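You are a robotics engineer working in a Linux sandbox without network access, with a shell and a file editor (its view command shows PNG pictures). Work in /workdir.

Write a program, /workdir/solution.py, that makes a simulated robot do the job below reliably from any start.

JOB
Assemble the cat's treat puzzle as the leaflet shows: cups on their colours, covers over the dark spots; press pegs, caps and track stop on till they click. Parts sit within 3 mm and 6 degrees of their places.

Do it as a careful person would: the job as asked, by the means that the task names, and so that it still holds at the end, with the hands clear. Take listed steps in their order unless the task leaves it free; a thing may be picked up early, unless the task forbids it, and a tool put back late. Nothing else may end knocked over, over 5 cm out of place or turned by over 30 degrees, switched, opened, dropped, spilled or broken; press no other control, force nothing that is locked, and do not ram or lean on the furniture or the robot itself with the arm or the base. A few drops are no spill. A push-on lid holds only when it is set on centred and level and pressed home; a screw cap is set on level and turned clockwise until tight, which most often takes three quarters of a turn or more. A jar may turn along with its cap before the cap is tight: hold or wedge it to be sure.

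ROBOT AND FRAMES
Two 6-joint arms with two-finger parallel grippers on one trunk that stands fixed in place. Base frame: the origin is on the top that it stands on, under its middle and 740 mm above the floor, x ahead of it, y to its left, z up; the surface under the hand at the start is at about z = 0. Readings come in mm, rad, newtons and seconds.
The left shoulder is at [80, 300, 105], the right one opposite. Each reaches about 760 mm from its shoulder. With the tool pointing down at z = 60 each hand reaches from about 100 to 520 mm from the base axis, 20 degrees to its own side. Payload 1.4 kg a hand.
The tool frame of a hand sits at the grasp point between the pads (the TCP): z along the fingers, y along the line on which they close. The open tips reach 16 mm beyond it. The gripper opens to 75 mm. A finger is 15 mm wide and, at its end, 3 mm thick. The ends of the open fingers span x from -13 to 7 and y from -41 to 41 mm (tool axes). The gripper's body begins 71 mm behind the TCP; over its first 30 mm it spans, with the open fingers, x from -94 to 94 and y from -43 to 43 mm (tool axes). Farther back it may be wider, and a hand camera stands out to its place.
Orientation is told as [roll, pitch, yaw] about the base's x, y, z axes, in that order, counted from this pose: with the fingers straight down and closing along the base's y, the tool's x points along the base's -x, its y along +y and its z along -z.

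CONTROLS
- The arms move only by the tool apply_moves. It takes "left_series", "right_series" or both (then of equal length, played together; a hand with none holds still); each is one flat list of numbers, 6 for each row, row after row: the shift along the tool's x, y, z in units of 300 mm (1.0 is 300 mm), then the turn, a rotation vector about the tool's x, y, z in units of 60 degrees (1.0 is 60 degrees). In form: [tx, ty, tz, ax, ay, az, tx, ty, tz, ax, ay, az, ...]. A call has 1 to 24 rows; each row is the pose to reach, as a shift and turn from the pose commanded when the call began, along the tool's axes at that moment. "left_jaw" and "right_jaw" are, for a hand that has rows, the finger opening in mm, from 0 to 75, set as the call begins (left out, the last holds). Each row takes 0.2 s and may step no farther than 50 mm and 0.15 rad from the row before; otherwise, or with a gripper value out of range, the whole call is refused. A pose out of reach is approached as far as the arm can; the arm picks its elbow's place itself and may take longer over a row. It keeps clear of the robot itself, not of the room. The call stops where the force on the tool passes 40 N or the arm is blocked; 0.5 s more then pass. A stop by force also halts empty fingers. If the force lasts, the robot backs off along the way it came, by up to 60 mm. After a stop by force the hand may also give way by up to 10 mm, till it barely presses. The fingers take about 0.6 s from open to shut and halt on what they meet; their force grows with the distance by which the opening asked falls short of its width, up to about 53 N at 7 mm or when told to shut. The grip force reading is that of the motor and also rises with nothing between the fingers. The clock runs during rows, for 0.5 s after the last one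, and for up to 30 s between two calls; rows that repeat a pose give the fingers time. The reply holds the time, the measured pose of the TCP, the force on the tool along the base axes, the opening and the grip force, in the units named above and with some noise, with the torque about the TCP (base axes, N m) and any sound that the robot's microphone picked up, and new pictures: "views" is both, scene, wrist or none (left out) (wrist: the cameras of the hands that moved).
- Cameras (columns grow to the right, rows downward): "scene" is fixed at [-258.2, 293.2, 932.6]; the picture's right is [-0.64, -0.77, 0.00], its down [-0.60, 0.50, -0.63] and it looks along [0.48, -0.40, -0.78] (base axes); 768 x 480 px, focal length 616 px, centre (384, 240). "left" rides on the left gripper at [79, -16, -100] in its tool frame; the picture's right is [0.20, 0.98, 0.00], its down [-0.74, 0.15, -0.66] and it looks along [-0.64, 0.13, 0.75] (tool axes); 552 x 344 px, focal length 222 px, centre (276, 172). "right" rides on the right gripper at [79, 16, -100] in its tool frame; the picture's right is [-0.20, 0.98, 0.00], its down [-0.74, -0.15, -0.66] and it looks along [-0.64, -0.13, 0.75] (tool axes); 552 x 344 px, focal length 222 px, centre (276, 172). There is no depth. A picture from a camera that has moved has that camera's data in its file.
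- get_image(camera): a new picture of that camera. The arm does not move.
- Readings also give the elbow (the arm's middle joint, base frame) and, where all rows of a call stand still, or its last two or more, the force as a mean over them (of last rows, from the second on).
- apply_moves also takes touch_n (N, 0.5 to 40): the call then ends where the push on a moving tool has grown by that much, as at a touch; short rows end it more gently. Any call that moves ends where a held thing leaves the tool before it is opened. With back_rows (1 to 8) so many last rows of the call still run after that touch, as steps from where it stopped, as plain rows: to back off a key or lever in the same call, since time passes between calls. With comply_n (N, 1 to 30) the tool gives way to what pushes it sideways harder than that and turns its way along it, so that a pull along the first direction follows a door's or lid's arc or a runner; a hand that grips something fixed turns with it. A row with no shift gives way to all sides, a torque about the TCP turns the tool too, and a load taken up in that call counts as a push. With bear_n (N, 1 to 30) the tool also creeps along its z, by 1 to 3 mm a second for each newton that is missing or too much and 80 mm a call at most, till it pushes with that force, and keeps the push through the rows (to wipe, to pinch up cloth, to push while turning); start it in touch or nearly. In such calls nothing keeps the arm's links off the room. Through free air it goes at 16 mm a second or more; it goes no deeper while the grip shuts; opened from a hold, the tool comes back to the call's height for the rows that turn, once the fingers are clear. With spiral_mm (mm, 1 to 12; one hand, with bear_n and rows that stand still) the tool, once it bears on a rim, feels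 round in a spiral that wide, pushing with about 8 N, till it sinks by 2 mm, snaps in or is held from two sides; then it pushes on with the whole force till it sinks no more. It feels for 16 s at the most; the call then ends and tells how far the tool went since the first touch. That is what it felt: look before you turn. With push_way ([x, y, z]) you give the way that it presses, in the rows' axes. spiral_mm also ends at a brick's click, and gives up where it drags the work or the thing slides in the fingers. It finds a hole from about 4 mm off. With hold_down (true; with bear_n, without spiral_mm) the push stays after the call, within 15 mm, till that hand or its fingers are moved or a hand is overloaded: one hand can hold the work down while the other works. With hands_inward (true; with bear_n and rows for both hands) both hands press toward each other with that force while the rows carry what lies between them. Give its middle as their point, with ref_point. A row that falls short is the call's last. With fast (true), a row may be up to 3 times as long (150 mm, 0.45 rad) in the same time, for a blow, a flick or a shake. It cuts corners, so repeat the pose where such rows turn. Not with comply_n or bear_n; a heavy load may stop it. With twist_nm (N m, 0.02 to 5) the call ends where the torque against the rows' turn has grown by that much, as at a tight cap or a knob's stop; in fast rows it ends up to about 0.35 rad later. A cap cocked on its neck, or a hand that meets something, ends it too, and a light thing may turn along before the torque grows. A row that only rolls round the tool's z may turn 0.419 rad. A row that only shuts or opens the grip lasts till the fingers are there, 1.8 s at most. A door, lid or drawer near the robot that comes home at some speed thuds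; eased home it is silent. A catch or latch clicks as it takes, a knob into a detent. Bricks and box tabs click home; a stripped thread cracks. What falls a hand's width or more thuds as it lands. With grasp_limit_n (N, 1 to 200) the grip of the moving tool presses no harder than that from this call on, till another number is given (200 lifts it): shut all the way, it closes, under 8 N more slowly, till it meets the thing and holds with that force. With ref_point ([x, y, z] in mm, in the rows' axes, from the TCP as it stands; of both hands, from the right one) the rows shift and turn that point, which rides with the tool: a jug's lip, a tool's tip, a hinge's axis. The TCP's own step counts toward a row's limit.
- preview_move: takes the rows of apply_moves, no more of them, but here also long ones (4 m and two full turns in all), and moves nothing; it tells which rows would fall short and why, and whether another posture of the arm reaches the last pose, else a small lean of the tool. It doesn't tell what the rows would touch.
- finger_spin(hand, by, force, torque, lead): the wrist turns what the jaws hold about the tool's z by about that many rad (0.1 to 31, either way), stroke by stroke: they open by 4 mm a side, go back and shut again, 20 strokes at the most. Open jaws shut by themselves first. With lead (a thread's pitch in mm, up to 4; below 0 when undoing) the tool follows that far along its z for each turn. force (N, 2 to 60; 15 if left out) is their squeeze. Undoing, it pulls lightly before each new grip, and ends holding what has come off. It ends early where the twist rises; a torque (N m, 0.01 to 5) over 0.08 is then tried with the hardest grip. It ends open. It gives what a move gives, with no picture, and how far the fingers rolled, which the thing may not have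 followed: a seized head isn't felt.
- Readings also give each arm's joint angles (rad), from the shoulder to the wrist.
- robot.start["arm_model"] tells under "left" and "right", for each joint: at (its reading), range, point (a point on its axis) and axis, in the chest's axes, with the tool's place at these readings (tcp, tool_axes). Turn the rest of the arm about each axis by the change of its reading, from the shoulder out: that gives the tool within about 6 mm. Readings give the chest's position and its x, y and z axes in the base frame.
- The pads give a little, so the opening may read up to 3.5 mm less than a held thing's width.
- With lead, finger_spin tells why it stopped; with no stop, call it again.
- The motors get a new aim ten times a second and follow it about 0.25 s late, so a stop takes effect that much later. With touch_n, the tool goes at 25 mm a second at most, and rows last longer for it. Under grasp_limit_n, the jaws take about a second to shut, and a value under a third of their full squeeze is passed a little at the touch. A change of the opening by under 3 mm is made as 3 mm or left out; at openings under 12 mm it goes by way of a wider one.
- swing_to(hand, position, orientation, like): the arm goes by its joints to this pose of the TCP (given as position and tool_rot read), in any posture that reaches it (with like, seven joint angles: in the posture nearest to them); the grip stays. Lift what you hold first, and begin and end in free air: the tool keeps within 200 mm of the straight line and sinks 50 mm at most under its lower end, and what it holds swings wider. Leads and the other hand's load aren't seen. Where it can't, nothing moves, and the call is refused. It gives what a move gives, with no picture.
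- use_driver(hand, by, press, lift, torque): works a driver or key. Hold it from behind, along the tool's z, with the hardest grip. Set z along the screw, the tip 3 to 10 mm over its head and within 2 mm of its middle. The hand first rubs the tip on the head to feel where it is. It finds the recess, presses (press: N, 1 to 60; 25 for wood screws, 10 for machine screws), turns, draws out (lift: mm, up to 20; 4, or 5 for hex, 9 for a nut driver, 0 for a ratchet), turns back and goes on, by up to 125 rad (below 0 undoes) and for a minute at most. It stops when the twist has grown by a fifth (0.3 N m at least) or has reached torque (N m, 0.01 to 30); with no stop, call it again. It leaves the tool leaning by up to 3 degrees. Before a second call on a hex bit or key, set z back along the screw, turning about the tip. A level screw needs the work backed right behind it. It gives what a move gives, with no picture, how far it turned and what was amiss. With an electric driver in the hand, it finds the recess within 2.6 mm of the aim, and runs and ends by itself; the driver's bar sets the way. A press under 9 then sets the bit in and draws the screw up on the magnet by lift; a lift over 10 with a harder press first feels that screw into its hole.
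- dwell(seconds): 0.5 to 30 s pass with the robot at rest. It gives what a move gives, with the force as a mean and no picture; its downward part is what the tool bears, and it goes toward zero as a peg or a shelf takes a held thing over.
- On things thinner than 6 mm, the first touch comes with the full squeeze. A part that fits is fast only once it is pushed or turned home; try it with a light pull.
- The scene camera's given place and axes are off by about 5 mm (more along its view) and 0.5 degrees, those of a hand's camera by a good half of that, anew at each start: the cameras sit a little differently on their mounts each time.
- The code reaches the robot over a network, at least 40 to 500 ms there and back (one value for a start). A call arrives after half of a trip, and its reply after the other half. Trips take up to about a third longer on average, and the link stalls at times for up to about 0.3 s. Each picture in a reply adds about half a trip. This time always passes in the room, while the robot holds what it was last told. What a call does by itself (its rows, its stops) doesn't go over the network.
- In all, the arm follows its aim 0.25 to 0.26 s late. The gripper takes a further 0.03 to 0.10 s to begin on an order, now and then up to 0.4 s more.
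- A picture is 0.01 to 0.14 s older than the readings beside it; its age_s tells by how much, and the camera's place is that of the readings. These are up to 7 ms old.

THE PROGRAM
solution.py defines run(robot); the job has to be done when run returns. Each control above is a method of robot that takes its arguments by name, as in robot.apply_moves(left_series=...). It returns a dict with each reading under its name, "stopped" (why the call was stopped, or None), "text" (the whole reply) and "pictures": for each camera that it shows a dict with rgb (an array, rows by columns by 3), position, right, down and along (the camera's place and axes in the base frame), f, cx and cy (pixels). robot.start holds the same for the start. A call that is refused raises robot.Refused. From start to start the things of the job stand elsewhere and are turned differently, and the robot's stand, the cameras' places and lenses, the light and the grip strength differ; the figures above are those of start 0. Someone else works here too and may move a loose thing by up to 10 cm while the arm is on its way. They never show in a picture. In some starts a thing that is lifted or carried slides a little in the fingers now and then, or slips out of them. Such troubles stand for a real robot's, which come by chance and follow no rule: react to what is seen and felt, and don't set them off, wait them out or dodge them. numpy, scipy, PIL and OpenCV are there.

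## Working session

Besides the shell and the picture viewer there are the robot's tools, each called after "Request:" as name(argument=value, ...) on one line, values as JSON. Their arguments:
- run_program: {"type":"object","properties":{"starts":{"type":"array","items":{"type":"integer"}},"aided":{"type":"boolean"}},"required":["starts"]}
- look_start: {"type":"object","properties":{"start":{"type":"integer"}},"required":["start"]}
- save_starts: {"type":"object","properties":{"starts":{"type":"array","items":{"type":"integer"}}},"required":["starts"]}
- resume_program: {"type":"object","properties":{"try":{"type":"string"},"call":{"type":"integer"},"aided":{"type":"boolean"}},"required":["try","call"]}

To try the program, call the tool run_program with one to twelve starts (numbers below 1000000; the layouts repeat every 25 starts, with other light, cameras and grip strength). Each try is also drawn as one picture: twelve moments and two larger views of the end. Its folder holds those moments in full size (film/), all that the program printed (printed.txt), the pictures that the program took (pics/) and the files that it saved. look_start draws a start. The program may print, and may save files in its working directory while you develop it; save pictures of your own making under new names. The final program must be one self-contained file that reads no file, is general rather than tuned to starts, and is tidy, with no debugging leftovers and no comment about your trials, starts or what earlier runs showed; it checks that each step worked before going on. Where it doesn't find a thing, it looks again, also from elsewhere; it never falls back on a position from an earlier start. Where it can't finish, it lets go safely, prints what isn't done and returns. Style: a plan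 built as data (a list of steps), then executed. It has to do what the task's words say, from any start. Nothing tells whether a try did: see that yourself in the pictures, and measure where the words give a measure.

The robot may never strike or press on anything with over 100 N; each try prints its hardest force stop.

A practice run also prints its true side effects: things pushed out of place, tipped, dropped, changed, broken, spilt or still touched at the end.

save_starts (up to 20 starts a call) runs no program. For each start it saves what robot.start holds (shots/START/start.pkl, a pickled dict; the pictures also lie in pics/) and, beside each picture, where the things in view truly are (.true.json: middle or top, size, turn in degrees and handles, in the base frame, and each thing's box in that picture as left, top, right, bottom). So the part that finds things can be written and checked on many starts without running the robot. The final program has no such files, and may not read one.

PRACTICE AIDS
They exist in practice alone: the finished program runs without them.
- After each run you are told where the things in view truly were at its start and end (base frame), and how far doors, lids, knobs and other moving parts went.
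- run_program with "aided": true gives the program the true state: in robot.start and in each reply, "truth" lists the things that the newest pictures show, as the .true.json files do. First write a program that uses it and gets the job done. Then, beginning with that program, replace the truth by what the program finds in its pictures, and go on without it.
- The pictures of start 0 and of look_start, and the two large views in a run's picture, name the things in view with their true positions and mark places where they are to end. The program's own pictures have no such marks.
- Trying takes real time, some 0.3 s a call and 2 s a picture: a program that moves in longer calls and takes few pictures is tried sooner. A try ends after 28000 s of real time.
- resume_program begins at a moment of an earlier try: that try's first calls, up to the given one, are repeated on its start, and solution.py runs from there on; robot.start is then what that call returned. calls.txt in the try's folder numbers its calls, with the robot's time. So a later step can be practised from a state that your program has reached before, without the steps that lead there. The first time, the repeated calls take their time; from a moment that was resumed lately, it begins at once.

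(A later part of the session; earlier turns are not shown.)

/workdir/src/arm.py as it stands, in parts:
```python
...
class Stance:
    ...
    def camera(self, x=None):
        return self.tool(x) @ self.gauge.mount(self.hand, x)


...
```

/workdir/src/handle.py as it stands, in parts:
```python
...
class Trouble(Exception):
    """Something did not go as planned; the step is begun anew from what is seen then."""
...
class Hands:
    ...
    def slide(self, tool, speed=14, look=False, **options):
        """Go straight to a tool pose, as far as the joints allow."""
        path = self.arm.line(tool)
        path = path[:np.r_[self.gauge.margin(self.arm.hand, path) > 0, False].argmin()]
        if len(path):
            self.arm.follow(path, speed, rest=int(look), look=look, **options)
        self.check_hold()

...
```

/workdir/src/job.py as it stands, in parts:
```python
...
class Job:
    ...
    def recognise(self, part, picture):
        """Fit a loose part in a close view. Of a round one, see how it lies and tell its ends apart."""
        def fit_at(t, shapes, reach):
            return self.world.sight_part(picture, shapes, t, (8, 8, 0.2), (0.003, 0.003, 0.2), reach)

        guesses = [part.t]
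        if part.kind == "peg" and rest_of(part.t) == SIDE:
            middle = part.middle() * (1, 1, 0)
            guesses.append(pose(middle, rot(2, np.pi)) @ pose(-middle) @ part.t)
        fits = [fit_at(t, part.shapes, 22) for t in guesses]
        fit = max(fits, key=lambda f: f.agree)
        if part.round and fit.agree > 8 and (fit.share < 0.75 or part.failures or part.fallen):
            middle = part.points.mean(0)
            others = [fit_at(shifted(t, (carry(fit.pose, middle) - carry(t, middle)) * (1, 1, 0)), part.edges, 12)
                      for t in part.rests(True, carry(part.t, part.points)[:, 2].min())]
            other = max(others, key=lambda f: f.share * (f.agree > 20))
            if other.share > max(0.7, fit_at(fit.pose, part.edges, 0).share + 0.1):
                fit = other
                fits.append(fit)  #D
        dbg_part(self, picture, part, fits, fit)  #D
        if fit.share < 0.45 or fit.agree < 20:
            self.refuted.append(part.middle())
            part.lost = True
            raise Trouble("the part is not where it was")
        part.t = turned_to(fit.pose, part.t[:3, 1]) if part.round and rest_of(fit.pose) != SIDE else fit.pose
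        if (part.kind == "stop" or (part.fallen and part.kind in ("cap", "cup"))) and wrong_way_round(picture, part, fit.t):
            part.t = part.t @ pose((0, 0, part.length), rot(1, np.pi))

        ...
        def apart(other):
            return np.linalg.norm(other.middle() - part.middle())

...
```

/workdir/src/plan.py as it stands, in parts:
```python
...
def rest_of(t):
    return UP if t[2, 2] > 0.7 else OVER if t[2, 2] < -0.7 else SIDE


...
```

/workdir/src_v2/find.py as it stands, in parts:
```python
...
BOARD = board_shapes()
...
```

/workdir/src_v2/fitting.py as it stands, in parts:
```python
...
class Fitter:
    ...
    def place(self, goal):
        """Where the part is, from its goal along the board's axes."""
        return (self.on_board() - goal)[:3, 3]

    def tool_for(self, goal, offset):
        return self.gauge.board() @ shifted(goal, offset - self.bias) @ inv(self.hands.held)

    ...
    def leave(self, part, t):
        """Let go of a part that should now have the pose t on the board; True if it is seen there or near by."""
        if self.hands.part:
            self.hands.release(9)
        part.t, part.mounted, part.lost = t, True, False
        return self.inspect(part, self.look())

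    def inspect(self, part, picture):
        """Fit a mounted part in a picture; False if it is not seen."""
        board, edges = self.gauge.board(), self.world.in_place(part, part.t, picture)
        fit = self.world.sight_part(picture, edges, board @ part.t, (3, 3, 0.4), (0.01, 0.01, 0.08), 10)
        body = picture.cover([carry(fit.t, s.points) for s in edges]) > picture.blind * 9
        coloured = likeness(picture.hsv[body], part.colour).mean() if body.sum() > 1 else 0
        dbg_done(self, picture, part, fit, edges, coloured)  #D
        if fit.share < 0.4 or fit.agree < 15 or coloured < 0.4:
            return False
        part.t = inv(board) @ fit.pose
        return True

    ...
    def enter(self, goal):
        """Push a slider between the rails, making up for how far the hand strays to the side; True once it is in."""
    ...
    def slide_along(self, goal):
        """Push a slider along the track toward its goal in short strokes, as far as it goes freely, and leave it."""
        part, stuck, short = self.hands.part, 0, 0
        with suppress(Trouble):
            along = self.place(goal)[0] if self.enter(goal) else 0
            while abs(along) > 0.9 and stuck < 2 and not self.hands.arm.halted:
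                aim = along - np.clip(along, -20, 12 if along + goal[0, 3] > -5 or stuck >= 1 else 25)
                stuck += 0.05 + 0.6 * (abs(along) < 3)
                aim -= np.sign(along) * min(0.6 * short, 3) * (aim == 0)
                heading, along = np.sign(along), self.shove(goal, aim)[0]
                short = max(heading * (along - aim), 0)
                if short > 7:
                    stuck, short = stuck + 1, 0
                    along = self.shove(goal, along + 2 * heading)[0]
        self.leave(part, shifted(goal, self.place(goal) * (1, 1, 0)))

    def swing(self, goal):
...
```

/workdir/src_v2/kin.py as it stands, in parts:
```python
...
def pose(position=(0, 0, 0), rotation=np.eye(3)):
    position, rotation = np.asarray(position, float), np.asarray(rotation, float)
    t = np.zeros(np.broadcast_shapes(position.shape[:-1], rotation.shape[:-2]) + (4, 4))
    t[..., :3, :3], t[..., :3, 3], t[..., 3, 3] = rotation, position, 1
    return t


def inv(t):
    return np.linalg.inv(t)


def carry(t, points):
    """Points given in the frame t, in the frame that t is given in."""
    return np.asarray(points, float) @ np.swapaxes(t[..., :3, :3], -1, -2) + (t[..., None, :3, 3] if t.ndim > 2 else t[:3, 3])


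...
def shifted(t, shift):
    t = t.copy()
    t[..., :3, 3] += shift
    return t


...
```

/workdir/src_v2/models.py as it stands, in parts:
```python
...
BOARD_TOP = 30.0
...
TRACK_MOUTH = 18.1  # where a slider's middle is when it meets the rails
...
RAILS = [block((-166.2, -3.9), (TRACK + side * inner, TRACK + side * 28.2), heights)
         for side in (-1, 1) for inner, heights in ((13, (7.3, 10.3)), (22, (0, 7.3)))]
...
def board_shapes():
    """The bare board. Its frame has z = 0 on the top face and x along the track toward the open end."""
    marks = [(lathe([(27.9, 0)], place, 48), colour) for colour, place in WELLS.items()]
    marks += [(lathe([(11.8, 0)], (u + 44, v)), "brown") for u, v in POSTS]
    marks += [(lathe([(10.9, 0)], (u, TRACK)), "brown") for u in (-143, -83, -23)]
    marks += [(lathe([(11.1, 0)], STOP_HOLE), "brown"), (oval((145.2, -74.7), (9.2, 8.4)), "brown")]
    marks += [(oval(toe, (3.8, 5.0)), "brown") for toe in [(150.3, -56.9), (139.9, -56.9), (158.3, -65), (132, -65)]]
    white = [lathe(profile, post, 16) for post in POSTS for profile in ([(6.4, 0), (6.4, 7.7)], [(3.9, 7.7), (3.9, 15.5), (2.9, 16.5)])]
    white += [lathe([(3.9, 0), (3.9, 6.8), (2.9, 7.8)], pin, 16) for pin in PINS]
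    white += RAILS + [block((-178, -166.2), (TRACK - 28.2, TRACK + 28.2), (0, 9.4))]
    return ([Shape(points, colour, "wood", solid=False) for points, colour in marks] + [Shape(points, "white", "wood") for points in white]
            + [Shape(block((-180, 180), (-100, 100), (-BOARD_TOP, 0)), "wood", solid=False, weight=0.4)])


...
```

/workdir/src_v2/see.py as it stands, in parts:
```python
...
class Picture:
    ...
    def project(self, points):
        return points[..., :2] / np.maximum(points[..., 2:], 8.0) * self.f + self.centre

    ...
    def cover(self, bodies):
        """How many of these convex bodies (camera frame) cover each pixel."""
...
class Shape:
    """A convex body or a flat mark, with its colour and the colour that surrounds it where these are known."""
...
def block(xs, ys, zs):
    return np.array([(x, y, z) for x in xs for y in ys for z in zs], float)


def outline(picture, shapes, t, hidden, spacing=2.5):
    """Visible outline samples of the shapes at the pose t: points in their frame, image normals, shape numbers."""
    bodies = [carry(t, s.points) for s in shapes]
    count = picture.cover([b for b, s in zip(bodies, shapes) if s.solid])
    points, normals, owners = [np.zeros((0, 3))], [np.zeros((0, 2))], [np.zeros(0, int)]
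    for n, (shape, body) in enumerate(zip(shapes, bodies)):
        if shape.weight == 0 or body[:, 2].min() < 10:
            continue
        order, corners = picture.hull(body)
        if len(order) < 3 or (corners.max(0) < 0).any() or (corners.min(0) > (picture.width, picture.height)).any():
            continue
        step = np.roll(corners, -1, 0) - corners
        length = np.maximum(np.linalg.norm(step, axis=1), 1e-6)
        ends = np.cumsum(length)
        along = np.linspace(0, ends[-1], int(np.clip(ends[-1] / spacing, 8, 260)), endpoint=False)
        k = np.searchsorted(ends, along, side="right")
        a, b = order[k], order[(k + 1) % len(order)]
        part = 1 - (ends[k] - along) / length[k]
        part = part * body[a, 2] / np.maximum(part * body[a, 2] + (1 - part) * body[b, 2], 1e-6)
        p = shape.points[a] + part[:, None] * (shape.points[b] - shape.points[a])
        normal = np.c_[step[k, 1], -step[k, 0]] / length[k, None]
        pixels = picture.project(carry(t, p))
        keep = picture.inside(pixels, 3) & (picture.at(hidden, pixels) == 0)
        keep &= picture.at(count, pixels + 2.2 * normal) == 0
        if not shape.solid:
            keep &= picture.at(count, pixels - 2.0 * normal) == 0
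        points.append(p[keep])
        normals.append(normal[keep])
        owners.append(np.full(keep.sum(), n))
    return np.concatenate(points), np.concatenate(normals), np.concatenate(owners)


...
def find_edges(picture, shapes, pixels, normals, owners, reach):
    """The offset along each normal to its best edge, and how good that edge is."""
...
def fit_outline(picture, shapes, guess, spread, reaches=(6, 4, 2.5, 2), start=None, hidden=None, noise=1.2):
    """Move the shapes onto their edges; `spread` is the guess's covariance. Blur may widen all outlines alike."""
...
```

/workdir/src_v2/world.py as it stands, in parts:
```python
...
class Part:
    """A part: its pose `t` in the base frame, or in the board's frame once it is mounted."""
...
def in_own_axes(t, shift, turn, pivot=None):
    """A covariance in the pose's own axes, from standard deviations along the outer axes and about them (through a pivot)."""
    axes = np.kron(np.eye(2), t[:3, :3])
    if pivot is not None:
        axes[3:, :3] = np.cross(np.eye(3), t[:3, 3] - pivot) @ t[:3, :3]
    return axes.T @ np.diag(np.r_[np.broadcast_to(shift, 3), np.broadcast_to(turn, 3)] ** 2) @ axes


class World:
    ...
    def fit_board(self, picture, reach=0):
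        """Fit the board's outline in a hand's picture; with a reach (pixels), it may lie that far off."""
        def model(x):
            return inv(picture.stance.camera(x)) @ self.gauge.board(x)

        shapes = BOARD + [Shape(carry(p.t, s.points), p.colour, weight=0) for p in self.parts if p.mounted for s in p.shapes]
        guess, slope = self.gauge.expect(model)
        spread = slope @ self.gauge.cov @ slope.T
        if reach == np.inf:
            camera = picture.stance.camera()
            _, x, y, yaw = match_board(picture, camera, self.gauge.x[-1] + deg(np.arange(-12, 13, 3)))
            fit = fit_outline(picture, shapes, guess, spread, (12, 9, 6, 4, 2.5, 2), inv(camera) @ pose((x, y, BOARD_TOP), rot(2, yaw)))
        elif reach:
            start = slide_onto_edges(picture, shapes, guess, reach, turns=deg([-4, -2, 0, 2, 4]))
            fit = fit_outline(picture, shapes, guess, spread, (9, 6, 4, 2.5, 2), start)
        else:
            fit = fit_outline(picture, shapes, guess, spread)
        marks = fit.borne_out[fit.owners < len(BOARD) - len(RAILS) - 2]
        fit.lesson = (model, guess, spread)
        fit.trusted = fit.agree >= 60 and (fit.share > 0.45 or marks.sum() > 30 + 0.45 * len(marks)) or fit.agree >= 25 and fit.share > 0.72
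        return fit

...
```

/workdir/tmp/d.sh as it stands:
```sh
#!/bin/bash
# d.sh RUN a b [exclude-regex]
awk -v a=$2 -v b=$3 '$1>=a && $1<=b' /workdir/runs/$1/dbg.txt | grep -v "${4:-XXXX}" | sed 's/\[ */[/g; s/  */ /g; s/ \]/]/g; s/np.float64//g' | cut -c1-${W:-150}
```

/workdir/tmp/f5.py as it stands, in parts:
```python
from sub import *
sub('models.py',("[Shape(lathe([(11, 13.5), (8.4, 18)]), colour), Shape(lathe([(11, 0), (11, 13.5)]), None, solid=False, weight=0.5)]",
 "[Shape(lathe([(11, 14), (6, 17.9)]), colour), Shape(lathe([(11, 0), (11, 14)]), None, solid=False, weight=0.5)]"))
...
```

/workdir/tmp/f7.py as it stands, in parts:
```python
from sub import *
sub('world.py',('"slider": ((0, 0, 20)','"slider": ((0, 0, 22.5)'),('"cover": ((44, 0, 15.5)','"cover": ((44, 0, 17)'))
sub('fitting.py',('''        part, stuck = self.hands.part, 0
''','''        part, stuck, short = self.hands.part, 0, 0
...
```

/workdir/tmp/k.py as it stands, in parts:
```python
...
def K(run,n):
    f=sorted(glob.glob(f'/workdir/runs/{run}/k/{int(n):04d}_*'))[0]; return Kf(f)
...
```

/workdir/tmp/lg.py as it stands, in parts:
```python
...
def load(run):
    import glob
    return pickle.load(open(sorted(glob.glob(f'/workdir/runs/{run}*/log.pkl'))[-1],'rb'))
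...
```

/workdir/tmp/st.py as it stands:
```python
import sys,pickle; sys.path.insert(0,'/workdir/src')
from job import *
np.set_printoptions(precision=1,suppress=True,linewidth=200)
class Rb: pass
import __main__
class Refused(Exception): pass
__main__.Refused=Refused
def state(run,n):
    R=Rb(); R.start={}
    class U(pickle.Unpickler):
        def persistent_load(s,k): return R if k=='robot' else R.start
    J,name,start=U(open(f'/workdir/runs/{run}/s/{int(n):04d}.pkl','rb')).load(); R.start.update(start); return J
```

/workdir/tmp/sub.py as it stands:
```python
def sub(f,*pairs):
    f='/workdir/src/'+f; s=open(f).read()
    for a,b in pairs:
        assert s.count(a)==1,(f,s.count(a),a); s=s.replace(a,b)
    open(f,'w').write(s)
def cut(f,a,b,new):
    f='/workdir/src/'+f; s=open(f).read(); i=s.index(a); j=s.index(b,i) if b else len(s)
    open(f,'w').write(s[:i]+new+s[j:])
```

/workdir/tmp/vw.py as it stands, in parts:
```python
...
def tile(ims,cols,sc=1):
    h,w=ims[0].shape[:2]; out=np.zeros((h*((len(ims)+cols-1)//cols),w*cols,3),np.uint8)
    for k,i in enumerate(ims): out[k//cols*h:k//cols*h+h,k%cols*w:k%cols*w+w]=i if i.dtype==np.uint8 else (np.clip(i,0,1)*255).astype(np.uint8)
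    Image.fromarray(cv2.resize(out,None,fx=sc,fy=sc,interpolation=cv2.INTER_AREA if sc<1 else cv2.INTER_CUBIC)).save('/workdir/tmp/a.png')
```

View /workdir/tmp/a.png

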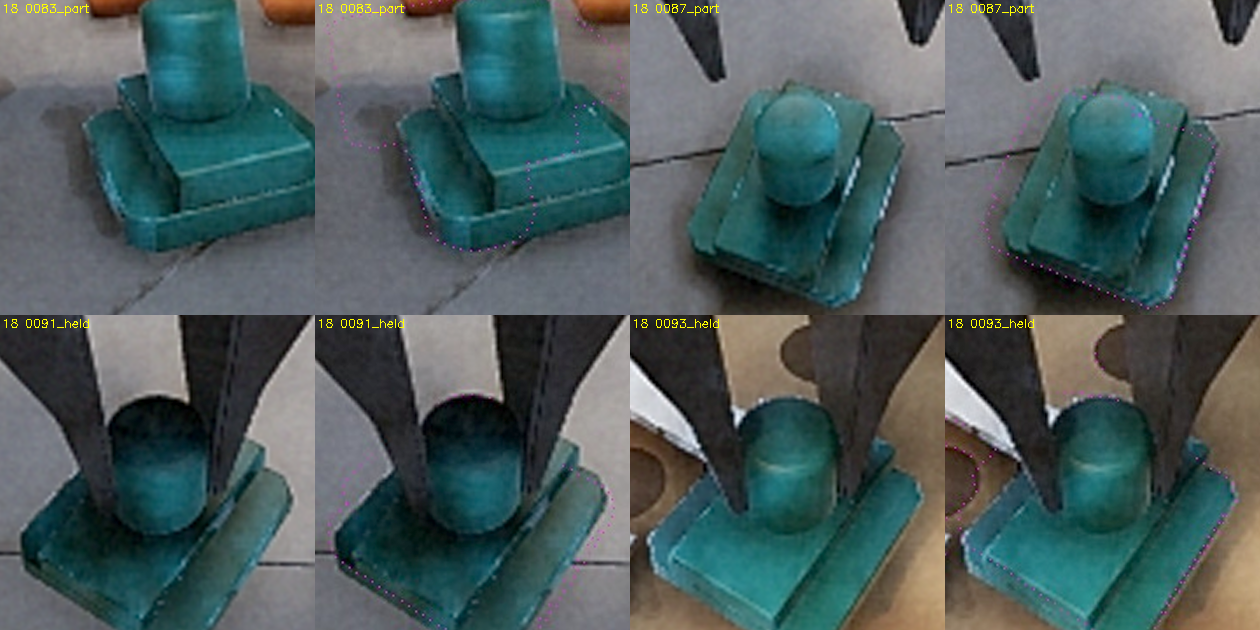

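```bash
cd /workdir/tmp; for s in 21 19; do grep -B4 "TROUBLE the board\|TROUBLE the part is not seated" ../runs/023_start$s/dbg.txt | sed 's/  */ /g' | cut -c1-140; done; grep "passed its limit" ../runs/023_start21/dbg.txt | cut -c1-60
```

```text
474 held 21/23 [0.1 0. 0. ] [ 0. -0. -0.] 
474 board 24/34 [323.6 308.5 269.7]
474 board 23/33 20 [323.6 308.5 269.7]
474 board 6/115 inf [323.6 308.5 269.7]
474 TROUBLE the board is not in sight
--
487 held 24/24 [0. 0.1 0. ] [ 0. -0. 0.] 
487 board 18/21 [324.1 308.5 269.6]
487 board 20/20 20 [324.1 308.5 269.6]
487 board 12/88 inf [324.1 308.5 269.6]
487 TROUBLE the board is not in sight
--
498 held 23/23 [0.1 0. 0.1] [ 0. -0.1 -0. ] 
498 board 25/36 [324.1 308.5 269.6]
498 board 22/37 20 [324.1 308.5 269.6]
498 board 9/111 inf [324.1 308.5 269.6]
498 TROUBLE the board is not in sight
554 board 247/265 [191.3 -14.1 100.1]
554 in [-0.4 0.5 -0.9] true [-1. 0.5 0. ] t1
557 board 245/273 [191.3 -14.1 100.1]
557 DONE 39/74 c0.85 [-4.7 -0.7 0. ] true [-1.2 -0.5 0. ] t0
557 TROUBLE the part is not seated
--
628 held 75/75 [0.2 0.1 0. ] [-0.1 0.1 0. ] 
628 board 75/233 [191.4 -13. 100.8]
628 board 78/233 20 [191.4 -13. 100.8]
628 board 41/207 inf [191.4 -13. 100.8]
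628 TROUBLE the board is not in sight
274    !! stopped in row 2 (left hand): the force on the too
```

```bash
cd /workdir/tmp; python - <<'E'
import cv2,pickle,glob,numpy as np
R='/workdir/runs/'
ims=[]
for run,n in (('023_start21',474),('023_start21',487),('023_start19',628)):
    d=pickle.load(open(glob.glob(f'{R}{run}/k/{n:04d}_*')[0],'rb')); ims.append(d['rgb'][::-1,::-1,::-1])
im=cv2.imread(glob.glob(f'{R}023_start19/o/0557_*')[0]); ims.append(cv2.resize(im,(552,344),interpolation=cv2.INTER_AREA))
cv2.imwrite('a.png',cv2.resize(np.vstack([np.hstack(ims[:2]),np.hstack(ims[2:])]),None,fx=1.25,fy=1.25,interpolation=cv2.INTER_CUBIC))
E
W=150 ./d.sh 023_start19 557 575 "held" | head -30
```

```text
557 board 245/273 [191.3 -14.1 100.1]
557 DONE 39/74 c0.85 [-4.7 -0.7 0.] true [-1.2 -0.5 0.] t0
557 TROUBLE the part is not seated
559 take right cost 1.5 lean 0 [155.4 -173.6 38.] 0
562 part ['71/91'] [-2.7 3.7 0.1] axis 40 ('true', array([-0.2, 0.1, 0.1]), 73.0, 0)
565 grasp [-0.4 0.4 -0.2] opening 42.9 30.4
567 board 334/414 [191. -13.6 100.3]
568 board 329/402 [191. -13.6 100.3]
568 aimed [-0.2 -0.2] [-0.3 -0. 16.9] tilt 0.1 bias [0. 0. 0.]
569 sink [-0.3 -0.2 8.5] true [-0.2 -0.6 9.] t1
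570 sink [-0.5 -0.1 0.4] true [-1.2 -0.5 1.] t1
571 board 289/359 [191.2 -14.1 100.2]
571 in [-0.6 0.5 0.6] true [-1.2 -0.5 1.] t1
574 board 321/408 [191.4 -13.9 100.1]
574 DONE 83/85 c0.90 [-0.2 0.5 0.] true [-0.2 -0.6 0.] t0
574 ===== yellow cup clock 1180 cpu 117
574 take left cost 2.9 lean 0 [203.9 258.6 22.] 0
```

View /workdir/tmp/a.png

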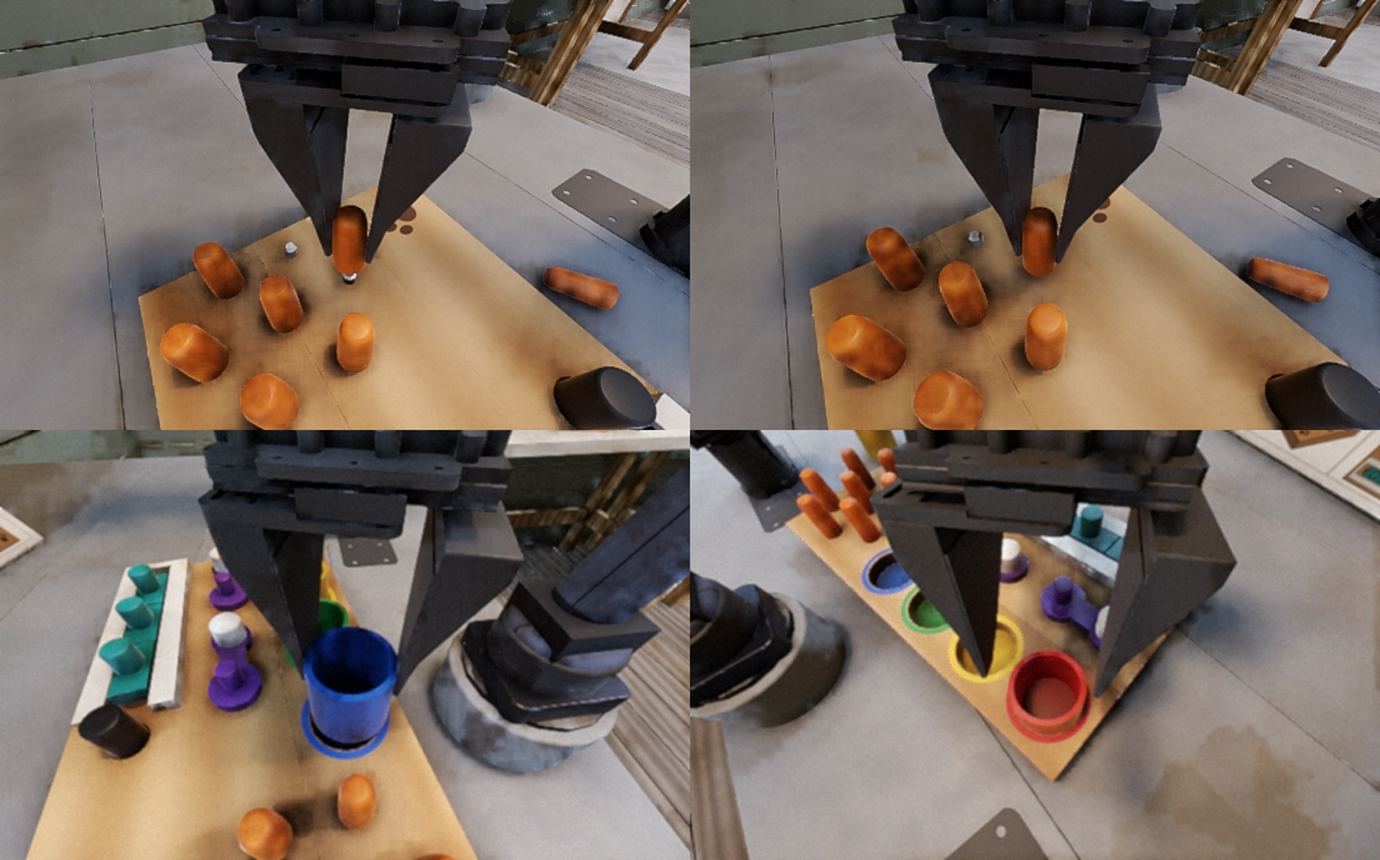

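```bash
cd /workdir/tmp; sed -n 1,99p ../src/see.py; cat bf.py | head -30; cat k.py
```

```text
import cv2
from kin import *

# ---------------------------------------------------------------- pictures and outline fitting
HUES = {  # hue, half width of the hue band, least saturation, and how bright light shifts the hue and the saturation
    "red": (0, 10, 0.42, 0, 0), "orange": (19, 7, 0.64, 8, -0.1), "yellow": (45, 12, 0.58, 5, -0.1), "green": (128, 26, 0.33, 0, 0),
    "teal": (177, 18, 0.36, 0, 0), "blue": (222, 14, 0.46, 0, 0), "purple": (267, 22, 0.33, 0, 0), "wood": (33, 12, 0.24, 0, 0)}


def ramp(x, low, high):
    return np.clip((x - low) / (high - low), 0, 1)


def hsv_of(rgb):
    return cv2.cvtColor(np.ascontiguousarray(rgb, np.float32).reshape(-1, 1, 3), cv2.COLOR_RGB2HSV).reshape(rgb.shape)


def likeness(hsv, colour):
    """From 0 to 1: how much these pixels look like the named colour."""
    hue, sat, val = np.moveaxis(hsv, -1, 0)
    if colour == "white":
        return ramp(sat, 0.34, 0.2) * ramp(val, 0.2, 0.35)
    if colour == "black":
        return ramp(val, 0.36, 0.22) * ramp(sat * val, 0.11, 0.06)
    if colour == "brown":
        return ramp(val, 0.72, 0.55) * ramp(np.abs((hue - 22 + 180) % 360 - 180), 35, 20) * ramp(sat, 0.1, 0.2)
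    centre, width, least, drift, fade = HUES[colour]
    bright = ramp(val, 0.45, 0.85)
    off = np.abs((hue - centre - drift * bright + 180) % 360 - 180)
    return ramp(off, width + 4, width - 1) * ramp(sat - fade * bright, least - 0.07, least + 0.05) * ramp(val, 0.03, 0.07)


class Picture:
    """One picture with its lens data; `place` is the camera's pose in the base frame as it is read."""

    def __init__(self, shot):
        self.rgb = shot["rgb"].astype(np.float32) / 255
        self.soft = cv2.GaussianBlur(self.rgb, (0, 0), 0.6)
        self.hsv = hsv_of(self.soft)
        self.f, self.centre = shot["f"], np.array([shot["cx"], shot["cy"]]) - 0.5
        axes = Rotation.from_matrix(np.c_[shot["right"], shot["down"], shot["along"]]).as_matrix()
        self.place = pose(shot["position"], axes)
        self.height, self.width = self.rgb.shape[:2]
        self.hidden = np.zeros((self.height, self.width), np.uint8)

    def project(self, points):
        return points[..., :2] / np.maximum(points[..., 2:], 8.0) * self.f + self.centre

    def rays(self, pixels):
        pixels = np.asarray(pixels, float)
        return np.concatenate([(pixels - self.centre) / self.f, np.ones(pixels.shape[:-1] + (1,))], -1)

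    def inside(self, pixels, margin=0):
        return ((pixels >= margin) & (pixels <= np.array([self.width, self.height]) - 1 - margin)).all(-1)

    def at(self, image, pixels):
        p = np.round(pixels).astype(int)
        return image[np.clip(p[..., 1], 0, self.height - 1), np.clip(p[..., 0], 0, self.width - 1)]

    def sample(self, pixels):
        p = pixels.astype(np.float32)
        return cv2.remap(self.soft, p[..., 0], p[..., 1], cv2.INTER_LINEAR, borderMode=cv2.BORDER_REPLICATE)

    def hull(self, points):
        """Indices and pixels of the outline of a convex body given in the camera's frame."""
        pixels = self.project(points)
        order = cv2.convexHull(pixels.astype(np.float32), returnPoints=False)[:, 0]
        return order, pixels[order]

    def cover(self, bodies):
        """How many of these convex bodies (camera frame) cover each pixel."""
        count = np.zeros((self.height, self.width), np.uint8)
        for points in bodies:
            if points[:, 2].max() > 8:
                corners = self.hull(points)[1]
                low = np.maximum(corners.min(0), 0).astype(int)
                high = np.minimum(corners.max(0) + 2, (self.width, self.height)).astype(int)
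                if (high > low).all():
                    patch = np.zeros((high - low)[::-1], np.uint8)
                    cv2.fillConvexPoly(patch, np.round((corners - low) * 8).astype(np.int32), 1, shift=3)
                    count[low[1]:high[1], low[0]:high[0]] += patch
        return count


class Shape:
    """A convex body or a flat mark, with its colour and the colour that surrounds it where these are known."""

    def __init__(self, points, colour, around=None, solid=True, weight=1.0):
        self.points, self.colour, self.around = np.asarray(points, float), colour, around
        self.solid, self.weight = solid, weight


def lathe(profile, centre=(0, 0), sides=28):
    """Corners of a round body from (radius, z) pairs."""
    a = np.arange(sides) * 2 * np.pi / sides
    grow = 2 / (1 + np.cos(np.pi / sides))
    return np.array([(centre[0] + grow * r * np.cos(t), centre[1] + grow * r * np.sin(t), z) for r, z in profile for t in a])


from k import *
def show(run,n):
    p,d=K(run,n); t=inv(d['camera'])@d['board']; hid=cv2.dilate(p.gripper,np.ones((7,7),np.uint8))
    if 'doubt' in d: hid=hid|cv2.dilate(p.cover([carry(d['guess'],s.points) for s in Part(d['kind'],d['colour']).shapes]),np.ones((7,7),np.uint8))
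    f=fit_outline(p,BOARD,t,in_own_axes(np.eye(4),1.5,.006),hidden=hid)
    pts,nr,o=outline(p,BOARD,f.t,hid); px=p.project(carry(f.t,pts)); off,q=find_edges(p,BOARD,px,nr,o,2)
    im=cv2.resize((p.rgb*255).astype(np.uint8),None,fx=2,fy=2,interpolation=cv2.INTER_CUBIC)
    for a,b,c in zip(px,off,q): cv2.circle(im,tuple(np.round((a+.5)*2-.5).astype(int).tolist()),1,(0,255,0) if abs(b-fit_outline.wider)<1.1 and c>.15 else (0,0,255) if c<=.15 else (255,0,255),-1)
    print(f.agree,f.seen,fit_outline.wider); return im[::-1,::-1][250:]
a=sys.argv[1:]; tile([show(r,n) for r,n in zip(a[::2],a[1::2])],1)
import sys,glob,pickle; sys.path.insert(0,'/workdir/src')
from vw import *
np.set_printoptions(precision=1,suppress=True,linewidth=200)
def K(run,n):
    f=sorted(glob.glob(f'/workdir/runs/{run}/k/{int(n):04d}_*'))[0]; return Kf(f)
def Kf(f):
    d=pickle.load(open(f,'rb')); p=Picture.__new__(Picture); p.rgb=d['rgb']; revive(p); p.f=d['f']; p.centre=d['centre']; p.height,p.width=p.rgb.shape[:2]
    p.gripper=np.unpackbits(d['gripper']).reshape(p.height,p.width); p.hidden=p.blind=p.gripper; d['file']=f; return p,d
def generic(S): return [Shape(s.points,None,solid=s.solid,weight=s.weight) for s in S]
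```

```bash
cd /workdir/tmp; python - <<'E'
from sub import *
sub('see.py',
('''def outline(picture''','''def in_front(points, depth, near=25):
    """The corners of that part of a convex body which lies before the camera."""
    front = depth >= near
    share = ((depth[front, None] - near) / (depth[front, None] - depth[~front]))[..., None]
    return np.r_[points[front], (points[front, None] + share * (points[~front] - points[front, None])).reshape(-1, 3)]


def outline(picture'''),
('''        if shape.weight == 0 or body[:, 2].min() < 10:
            continue
''','''        if shape.weight == 0 or body[:, 2].max() < 30:
            continue
        own = shape.points if body[:, 2].min() > 25 else in_front(shape.points, body[:, 2])
        body = carry(t, own)
'''),
('np.clip(ends[-1] / spacing, 8, 260)','np.clip(ends[-1] / spacing, 8, 3000)'),
('p = shape.points[a] + part[:, None] * (shape.points[b] - shape.points[a])','p = own[a] + part[:, None] * (own[b] - own[a])'),
('''        points.append(p[keep])
''','''        keep &= np.cumsum(keep) % (keep.sum() // 140 + 1) == 0
        points.append(p[keep])
'''))
E
cat > bf2.py <<'E'
from k import *
from st import state
def world_of(run,n):
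    fs=[f for f in sorted(glob.glob(f'/workdir/runs/{run}/s/*.pkl')) if int(f[-8:-4])<=n]; return state(run,int(fs[-1][-8:-4])).world
def test(run,n,draw=False):
    p,d=K(run,n); W=world_of(run,n); t=inv(d['camera'])@d['board']; hid=p.gripper
    if 'doubt' in d: hid=hid|p.cover([carry(d['guess'],s.points) for s in Part(d['kind'],d['colour']).shapes])
    hid=cv2.dilate(hid,np.ones((7,7),np.uint8)); M=[Shape(carry(q.t,s.points),q.colour,weight=0) for q in W.parts if q.mounted for s in q.shapes]
    out=[]
    for S in (BOARD+M,BOARD[:-1]+M):
        f=fit_outline(p,S,t,in_own_axes(np.eye(4),2,.006),hidden=hid); out.append(f)
    f=out[0]; e=f.owners==len(BOARD)-1; pt=carry(inv(out[1].t),(0,30,130))
    print(run[-2:],n,'%d/%d edge %d/%d without %d/%d'%(f.agree,f.seen,f.borne_out[e].sum(),e.sum(),out[1].agree,out[1].seen),'diff',carry(inv(out[1].t)@f.t,pt)-pt)
    if draw:
        S=BOARD+M; pts,nr,o=outline(p,S,f.t,hid); px=p.project(carry(f.t,pts)); off,q=find_edges(p,S,px,nr,o,2)
        im=cv2.resize((p.rgb*255).astype(np.uint8),None,fx=1.3,fy=1.3,interpolation=cv2.INTER_CUBIC)
        for a,b,c in zip(px,off,q): cv2.circle(im,tuple(np.round((a+.5)*1.3-.5).astype(int).tolist()),1,(0,255,0) if abs(b)<1.1 and c>.15 else (0,0,255) if c<=.15 else (255,0,255),-1)
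        return im[::-1,::-1]
if __name__=='__main__':
    tile([test(r,n,True) for r,n in (('023_start21',474),('023_start21',487),('023_start19',628),('022_start15',504))],2)
    for run in ('023_start21','023_start19','022_start16'):
        for f in sorted(glob.glob(f'/workdir/runs/{run}/k/*done*'))[::3]: test(run,int(f.split('/')[-1][:4]))
E
python bf2.py
```

```text
21 474 114/138 edge 91/91 without 24/45 diff [ 0.5 -0.5 -0.7]
21 487 116/116 edge 94/94 without 21/21 diff [ 0.1 -0.2 -0.1]
19 628 188/318 edge 121/123 without 71/200 diff [-0.9  0.3 -2.7]
15 504 115/167 edge 75/76 without 40/89 diff [-0.1  0.1  0.1]
21 62 396/480 edge 83/83 without 314/398 diff [-0.   0.1  0.1]
21 148 591/604 edge 99/99 without 493/505 diff [ 0.  0. -0.]
21 206 338/480 edge 123/123 without 214/328 diff [ 0.2 -0.2 -0.1]
21 315 213/230 edge 88/88 without 128/143 diff [ 0.  -0.1 -0.3]
21 447 330/331 edge 98/99 without 232/232 diff [ 0.   0.1 -0.1]
19 57 236/266 edge 87/87 without 150/180 diff [0.  0.1 0. ]
19 161 578/637 edge 96/96 without 485/542 diff [ 0.  0. -0.]
19 221 279/412 edge 92/94 without 186/317 diff [ 0.   0.1 -0.1]
19 349 312/363 edge 78/78 without 233/285 diff [-0.   0.  -0.1]
19 463 418/506 edge 116/118 without 301/388 diff [ 0. -0. -0.]
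19 557 217/277 edge 88/88 without 130/189 diff [0.  0.  0.1]
19 623 258/416 edge 86/105 without 172/311 diff [-0.1  0.2 -0.5]
19 651 212/239 edge 113/113 without 103/127 diff [-0.1  0.3 -0.1]
19 654 354/472 edge 126/128 without 227/344 diff [-0.  -0.1 -0.1]
16 59 409/453 edge 90/90 without 316/359 diff [-0.   0.1  0. ]
16 127 582/615 edge 94/94 without 488/522 diff [ 0.  0. -0.]
16 189 452/523 edge 86/86 without 371/436 diff [ 0.  -0.  -0.1]
16 284 224/235 edge 90/90 without 132/145 diff [-0.  -0.1  0.1]
16 401 315/387 edge 106/106 without 211/281 diff [-0. -0. -0.]
16 496 264/367 edge 99/104 without 165/263 diff [-0.1 -0.1 -0.4]
16 545 216/275 edge 110/111 without 107/161 diff [ 0.3 -0.  -0.4]
16 549 168/183 edge 93/96 without 76/88 diff [-0.1  0.1  0. ]
```

View /workdir/tmp/a.png

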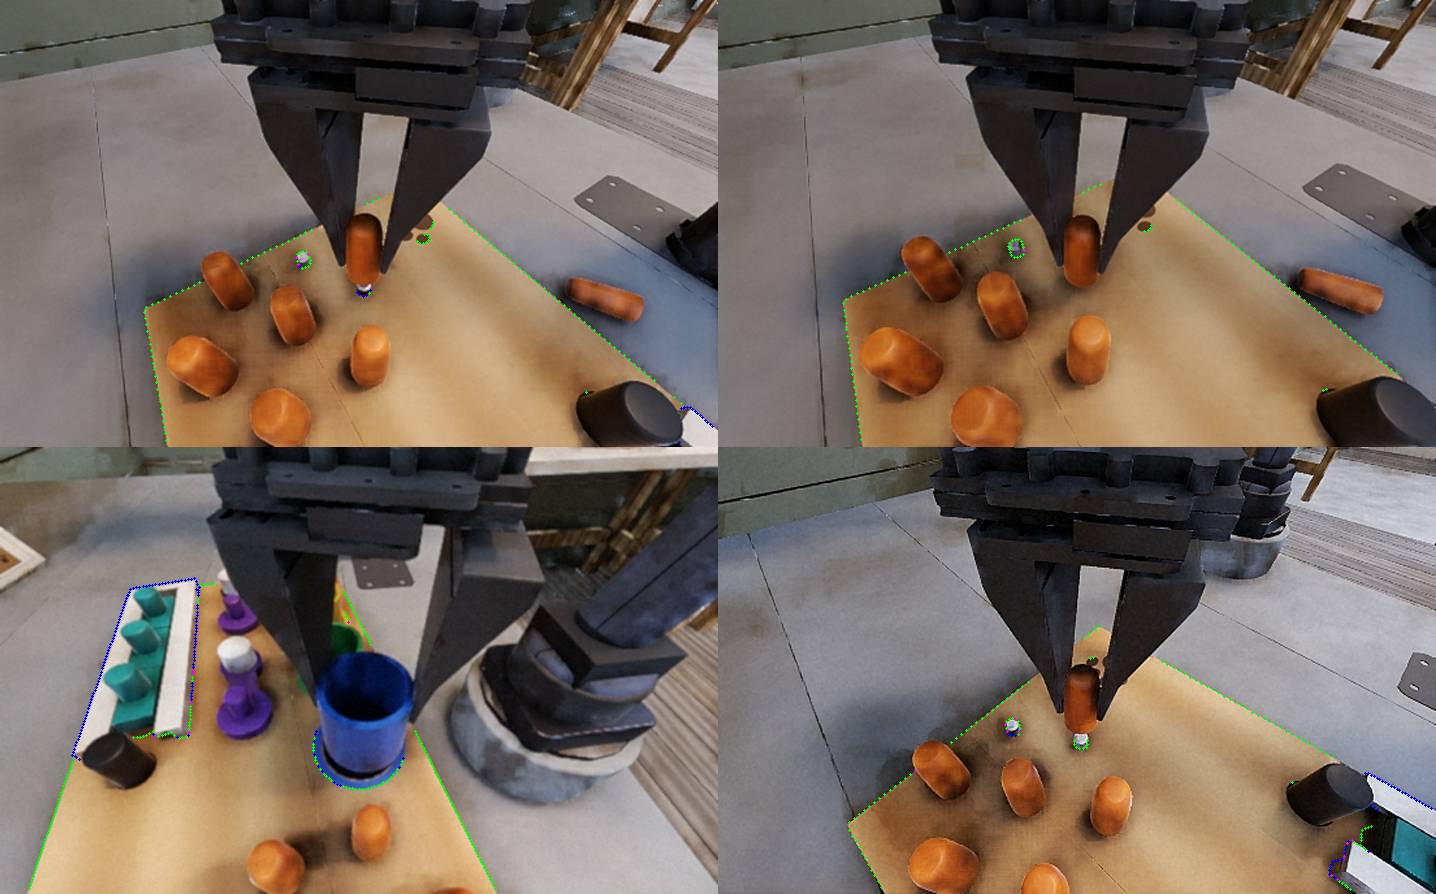

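```bash
cd /workdir/tmp; grep -n "BOARD\b" ../src/find.py ../src/spot.py ../src/world.py ../src/room.py | cut -c1-170; python - <<'E'
from sub import *
sub('models.py',
('''    return ([Shape(points, colour, "wood", solid=False) for points, colour in marks] + [Shape(points, "white", "wood") for points in white]
            + [Shape(block((-180, 180), (-100, 100), (-BOARD_TOP, 0)), "wood", solid=False, weight=0.4)])
''','''    return ([Shape(block((-180, 180), (-100, 100), (-BOARD_TOP, 0)), "wood", solid=False, weight=0.4)]
            + [Shape(points, colour, "wood", solid=False) for points, colour in marks] + [Shape(points, "white", "wood") for points in white])
'''))
sub('world.py',('len(BOARD) - len(RAILS) - 2]','len(BOARD) - len(RAILS) - 1]'),
(''' or fit.agree >= 25 and fit.share > 0.72''',''' or fit.agree >= 30 and fit.share > 0.8'''))
sub('job.py',
('''        if part.kind == "peg" and rest_of(part.t) == SIDE:
            middle = part.middle() * (1, 1, 0)
            guesses.append(pose(middle, rot(2, np.pi)) @ pose(-middle) @ part.t)
''','''        if part.kind == "slider" or (part.kind == "peg" and rest_of(part.t) == SIDE):
            middle = part.middle() * (1, 1, 0)
            guesses.append(pose(middle, rot(2, np.pi if part.round else np.pi / 2)) @ pose(-middle) @ part.t)
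'''),
('if part.round and fit.agree > 8 and (','if fit.agree > 8 and ('),
('Of a round one, see how it lies and tell its ends apart.','In doubt, try every way of lying; tell the ends of a round one apart.'))
sub('fitting.py',
('''        part.t = inv(board) @ fit.pose
''','''        if fit.share > 0.62 or not part.round:
            part.t = inv(board) @ fit.pose
'''),
('''        part, stuck, short = self.hands.part, 0, 0
        with suppress(Trouble):
            along = self.place(goal)[0] if self.enter(goal) else 0
''','''        part, stuck, short, entered = self.hands.part, 0, 0, True
        with suppress(Trouble):
            entered = self.enter(goal)
            along = self.place(goal)[0] * entered
'''),
('''        self.leave(part, shifted(goal, self.place(goal) * (1, 1, 0)))
''','''        if not entered and part.failures % 3 != 2:
            part.mounted = False
            self.hands.slide(self.tool_for(goal, (TRACK_MOUTH + 9 - goal[0, 3], 0, 0)), 6, free=False)
            raise Trouble("the slider does not go between the rails")
        self.leave(part, shifted(goal, self.place(goal) * (1, 1, 0)))
'''))
sub('fitting.py',(' and part.failures % 3 != 2',''))
E
cat ../src/find.py | sed -n 1,40p; python - <<'E'
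import sys; sys.path.insert(0,'/workdir/tmp')
from k import *
from st import *
import job
for run,n in (('023_start18',83),('023_start18',87)):
    J=state(run,79); p,d=K(run,n)
    class St:
        def camera(s,x=None): return d['camera'] if x is None or x.ndim==1 else np.tile(d['camera'],(len(x),1,1))
    p.stance=St(); part=Part('slider','teal',d['guess']); part.fallen=True
    try: J.recognise(part,p); print(part.middle(),rest_of(part.t),np.degrees(np.arctan2(*part.t[1::-1,0])))
    except Trouble as e: print(e)
E
```

```text
../src/find.py:4:BOARD = board_shapes()
../src/spot.py:76:        alike = [s.points for s in BOARD if s.colour in colours or (s.colour == "brown" and "black" in colours)]
../src/world.py:115:        shapes = BOARD + [Shape(carry(p.t, s.points), p.colour, weight=0) for p in self.parts if p.mounted for s in p.shapes]
../src/world.py:127:        marks = fit.borne_out[fit.owners < len(BOARD) - len(RAILS) - 2]
../src/room.py:61:        bodies = [carry(board, s.points) for s in BOARD] + world.leaflet_bodies()
from arm import *

# ---------------------------------------------------------------- finding the board and the leaflet
BOARD = board_shapes()


def plan_view(picture, camera, xs, ys, height):
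    """What the picture shows of a level plane, on a grid: colours, and whether each point is in sight."""
    seen_at = carry(inv(camera), np.stack(np.meshgrid(xs, ys, [height], indexing="ij"), -1)[:, :, 0].reshape(-1, 3))
    pixels = picture.project(seen_at).reshape(len(xs), len(ys), 2)
    return picture.sample(pixels), picture.inside(pixels) & (seen_at[:, 2] > 8).reshape(pixels.shape[:2]) & (picture.at(picture.hidden, pixels) == 0)


def match_board(picture, camera, yaws):
    """Score, x, y and yaw of the best match of the board's colours, seen from above."""
    cell = 4.0
    xs, ys = np.arange(-150, 800, cell), np.arange(-750, 750, cell)
    rgb, seen = plan_view(picture, camera, xs, ys, BOARD_TOP)
    hsv = hsv_of(rgb)
    maps = {colour: (likeness(hsv, colour) * seen).astype(np.float32) for colour in (*WELLS, "wood", "white")}
    grid = np.stack(np.meshgrid(*[np.arange(-56, 57) * cell] * 2, indexing="ij"), -1)
    best = (-1.0, 0.0, 0.0, 0.0)
    for yaw in yaws:
        u, v = np.moveaxis(grid @ rot(2, yaw)[:2, :2], -1, 0)
        outside = np.maximum(np.abs(u) - 180, np.abs(v) - 100)
        rails = (np.abs(np.abs(v - TRACK) - 21) < 8) & (np.abs(u + 88) < 88)
        stamps = {colour: np.abs(np.hypot(u - at[0], v - at[1]) - 22) < 7 for colour, at in WELLS.items()}
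        wood = (outside < 0) & ~rails & ~sum(np.hypot(u - at[0], v - at[1]) < 28 for at in WELLS.values()).astype(bool)
        rim = (outside > 6) & (outside < 22)
        stamps = {colour: stamp / stamp.sum() for colour, stamp in stamps.items()}
        stamps["white"], stamps["wood"] = rails / rails.sum() - 0.7 * wood / wood.sum(), 3 * wood / wood.sum() - 1.5 * rim / rim.sum()
        score = sum(cv2.matchTemplate(maps[colour], stamp.astype(np.float32), cv2.TM_CCORR) for colour, stamp in stamps.items()) / 8
        i, j = np.unravel_index(score.argmax(), score.shape)
        best = max(best, (float(score[i, j]), xs[i + 56], ys[j + 56], yaw))
    return best


LEAFLET = np.array([[int(c) for c in row] for row in """
    0111122212122222121111122223 0121012222122222231111121222 1000012200012421111232111242 0000000100111111232122343222
    0154200001354312455434555542 1667763113454434444444445554 0025763124444413445432346554 1000110111234411123431113454
the part is not where it was
[ 119.2 -565.2   20.4] 0 149.16444928537436
```

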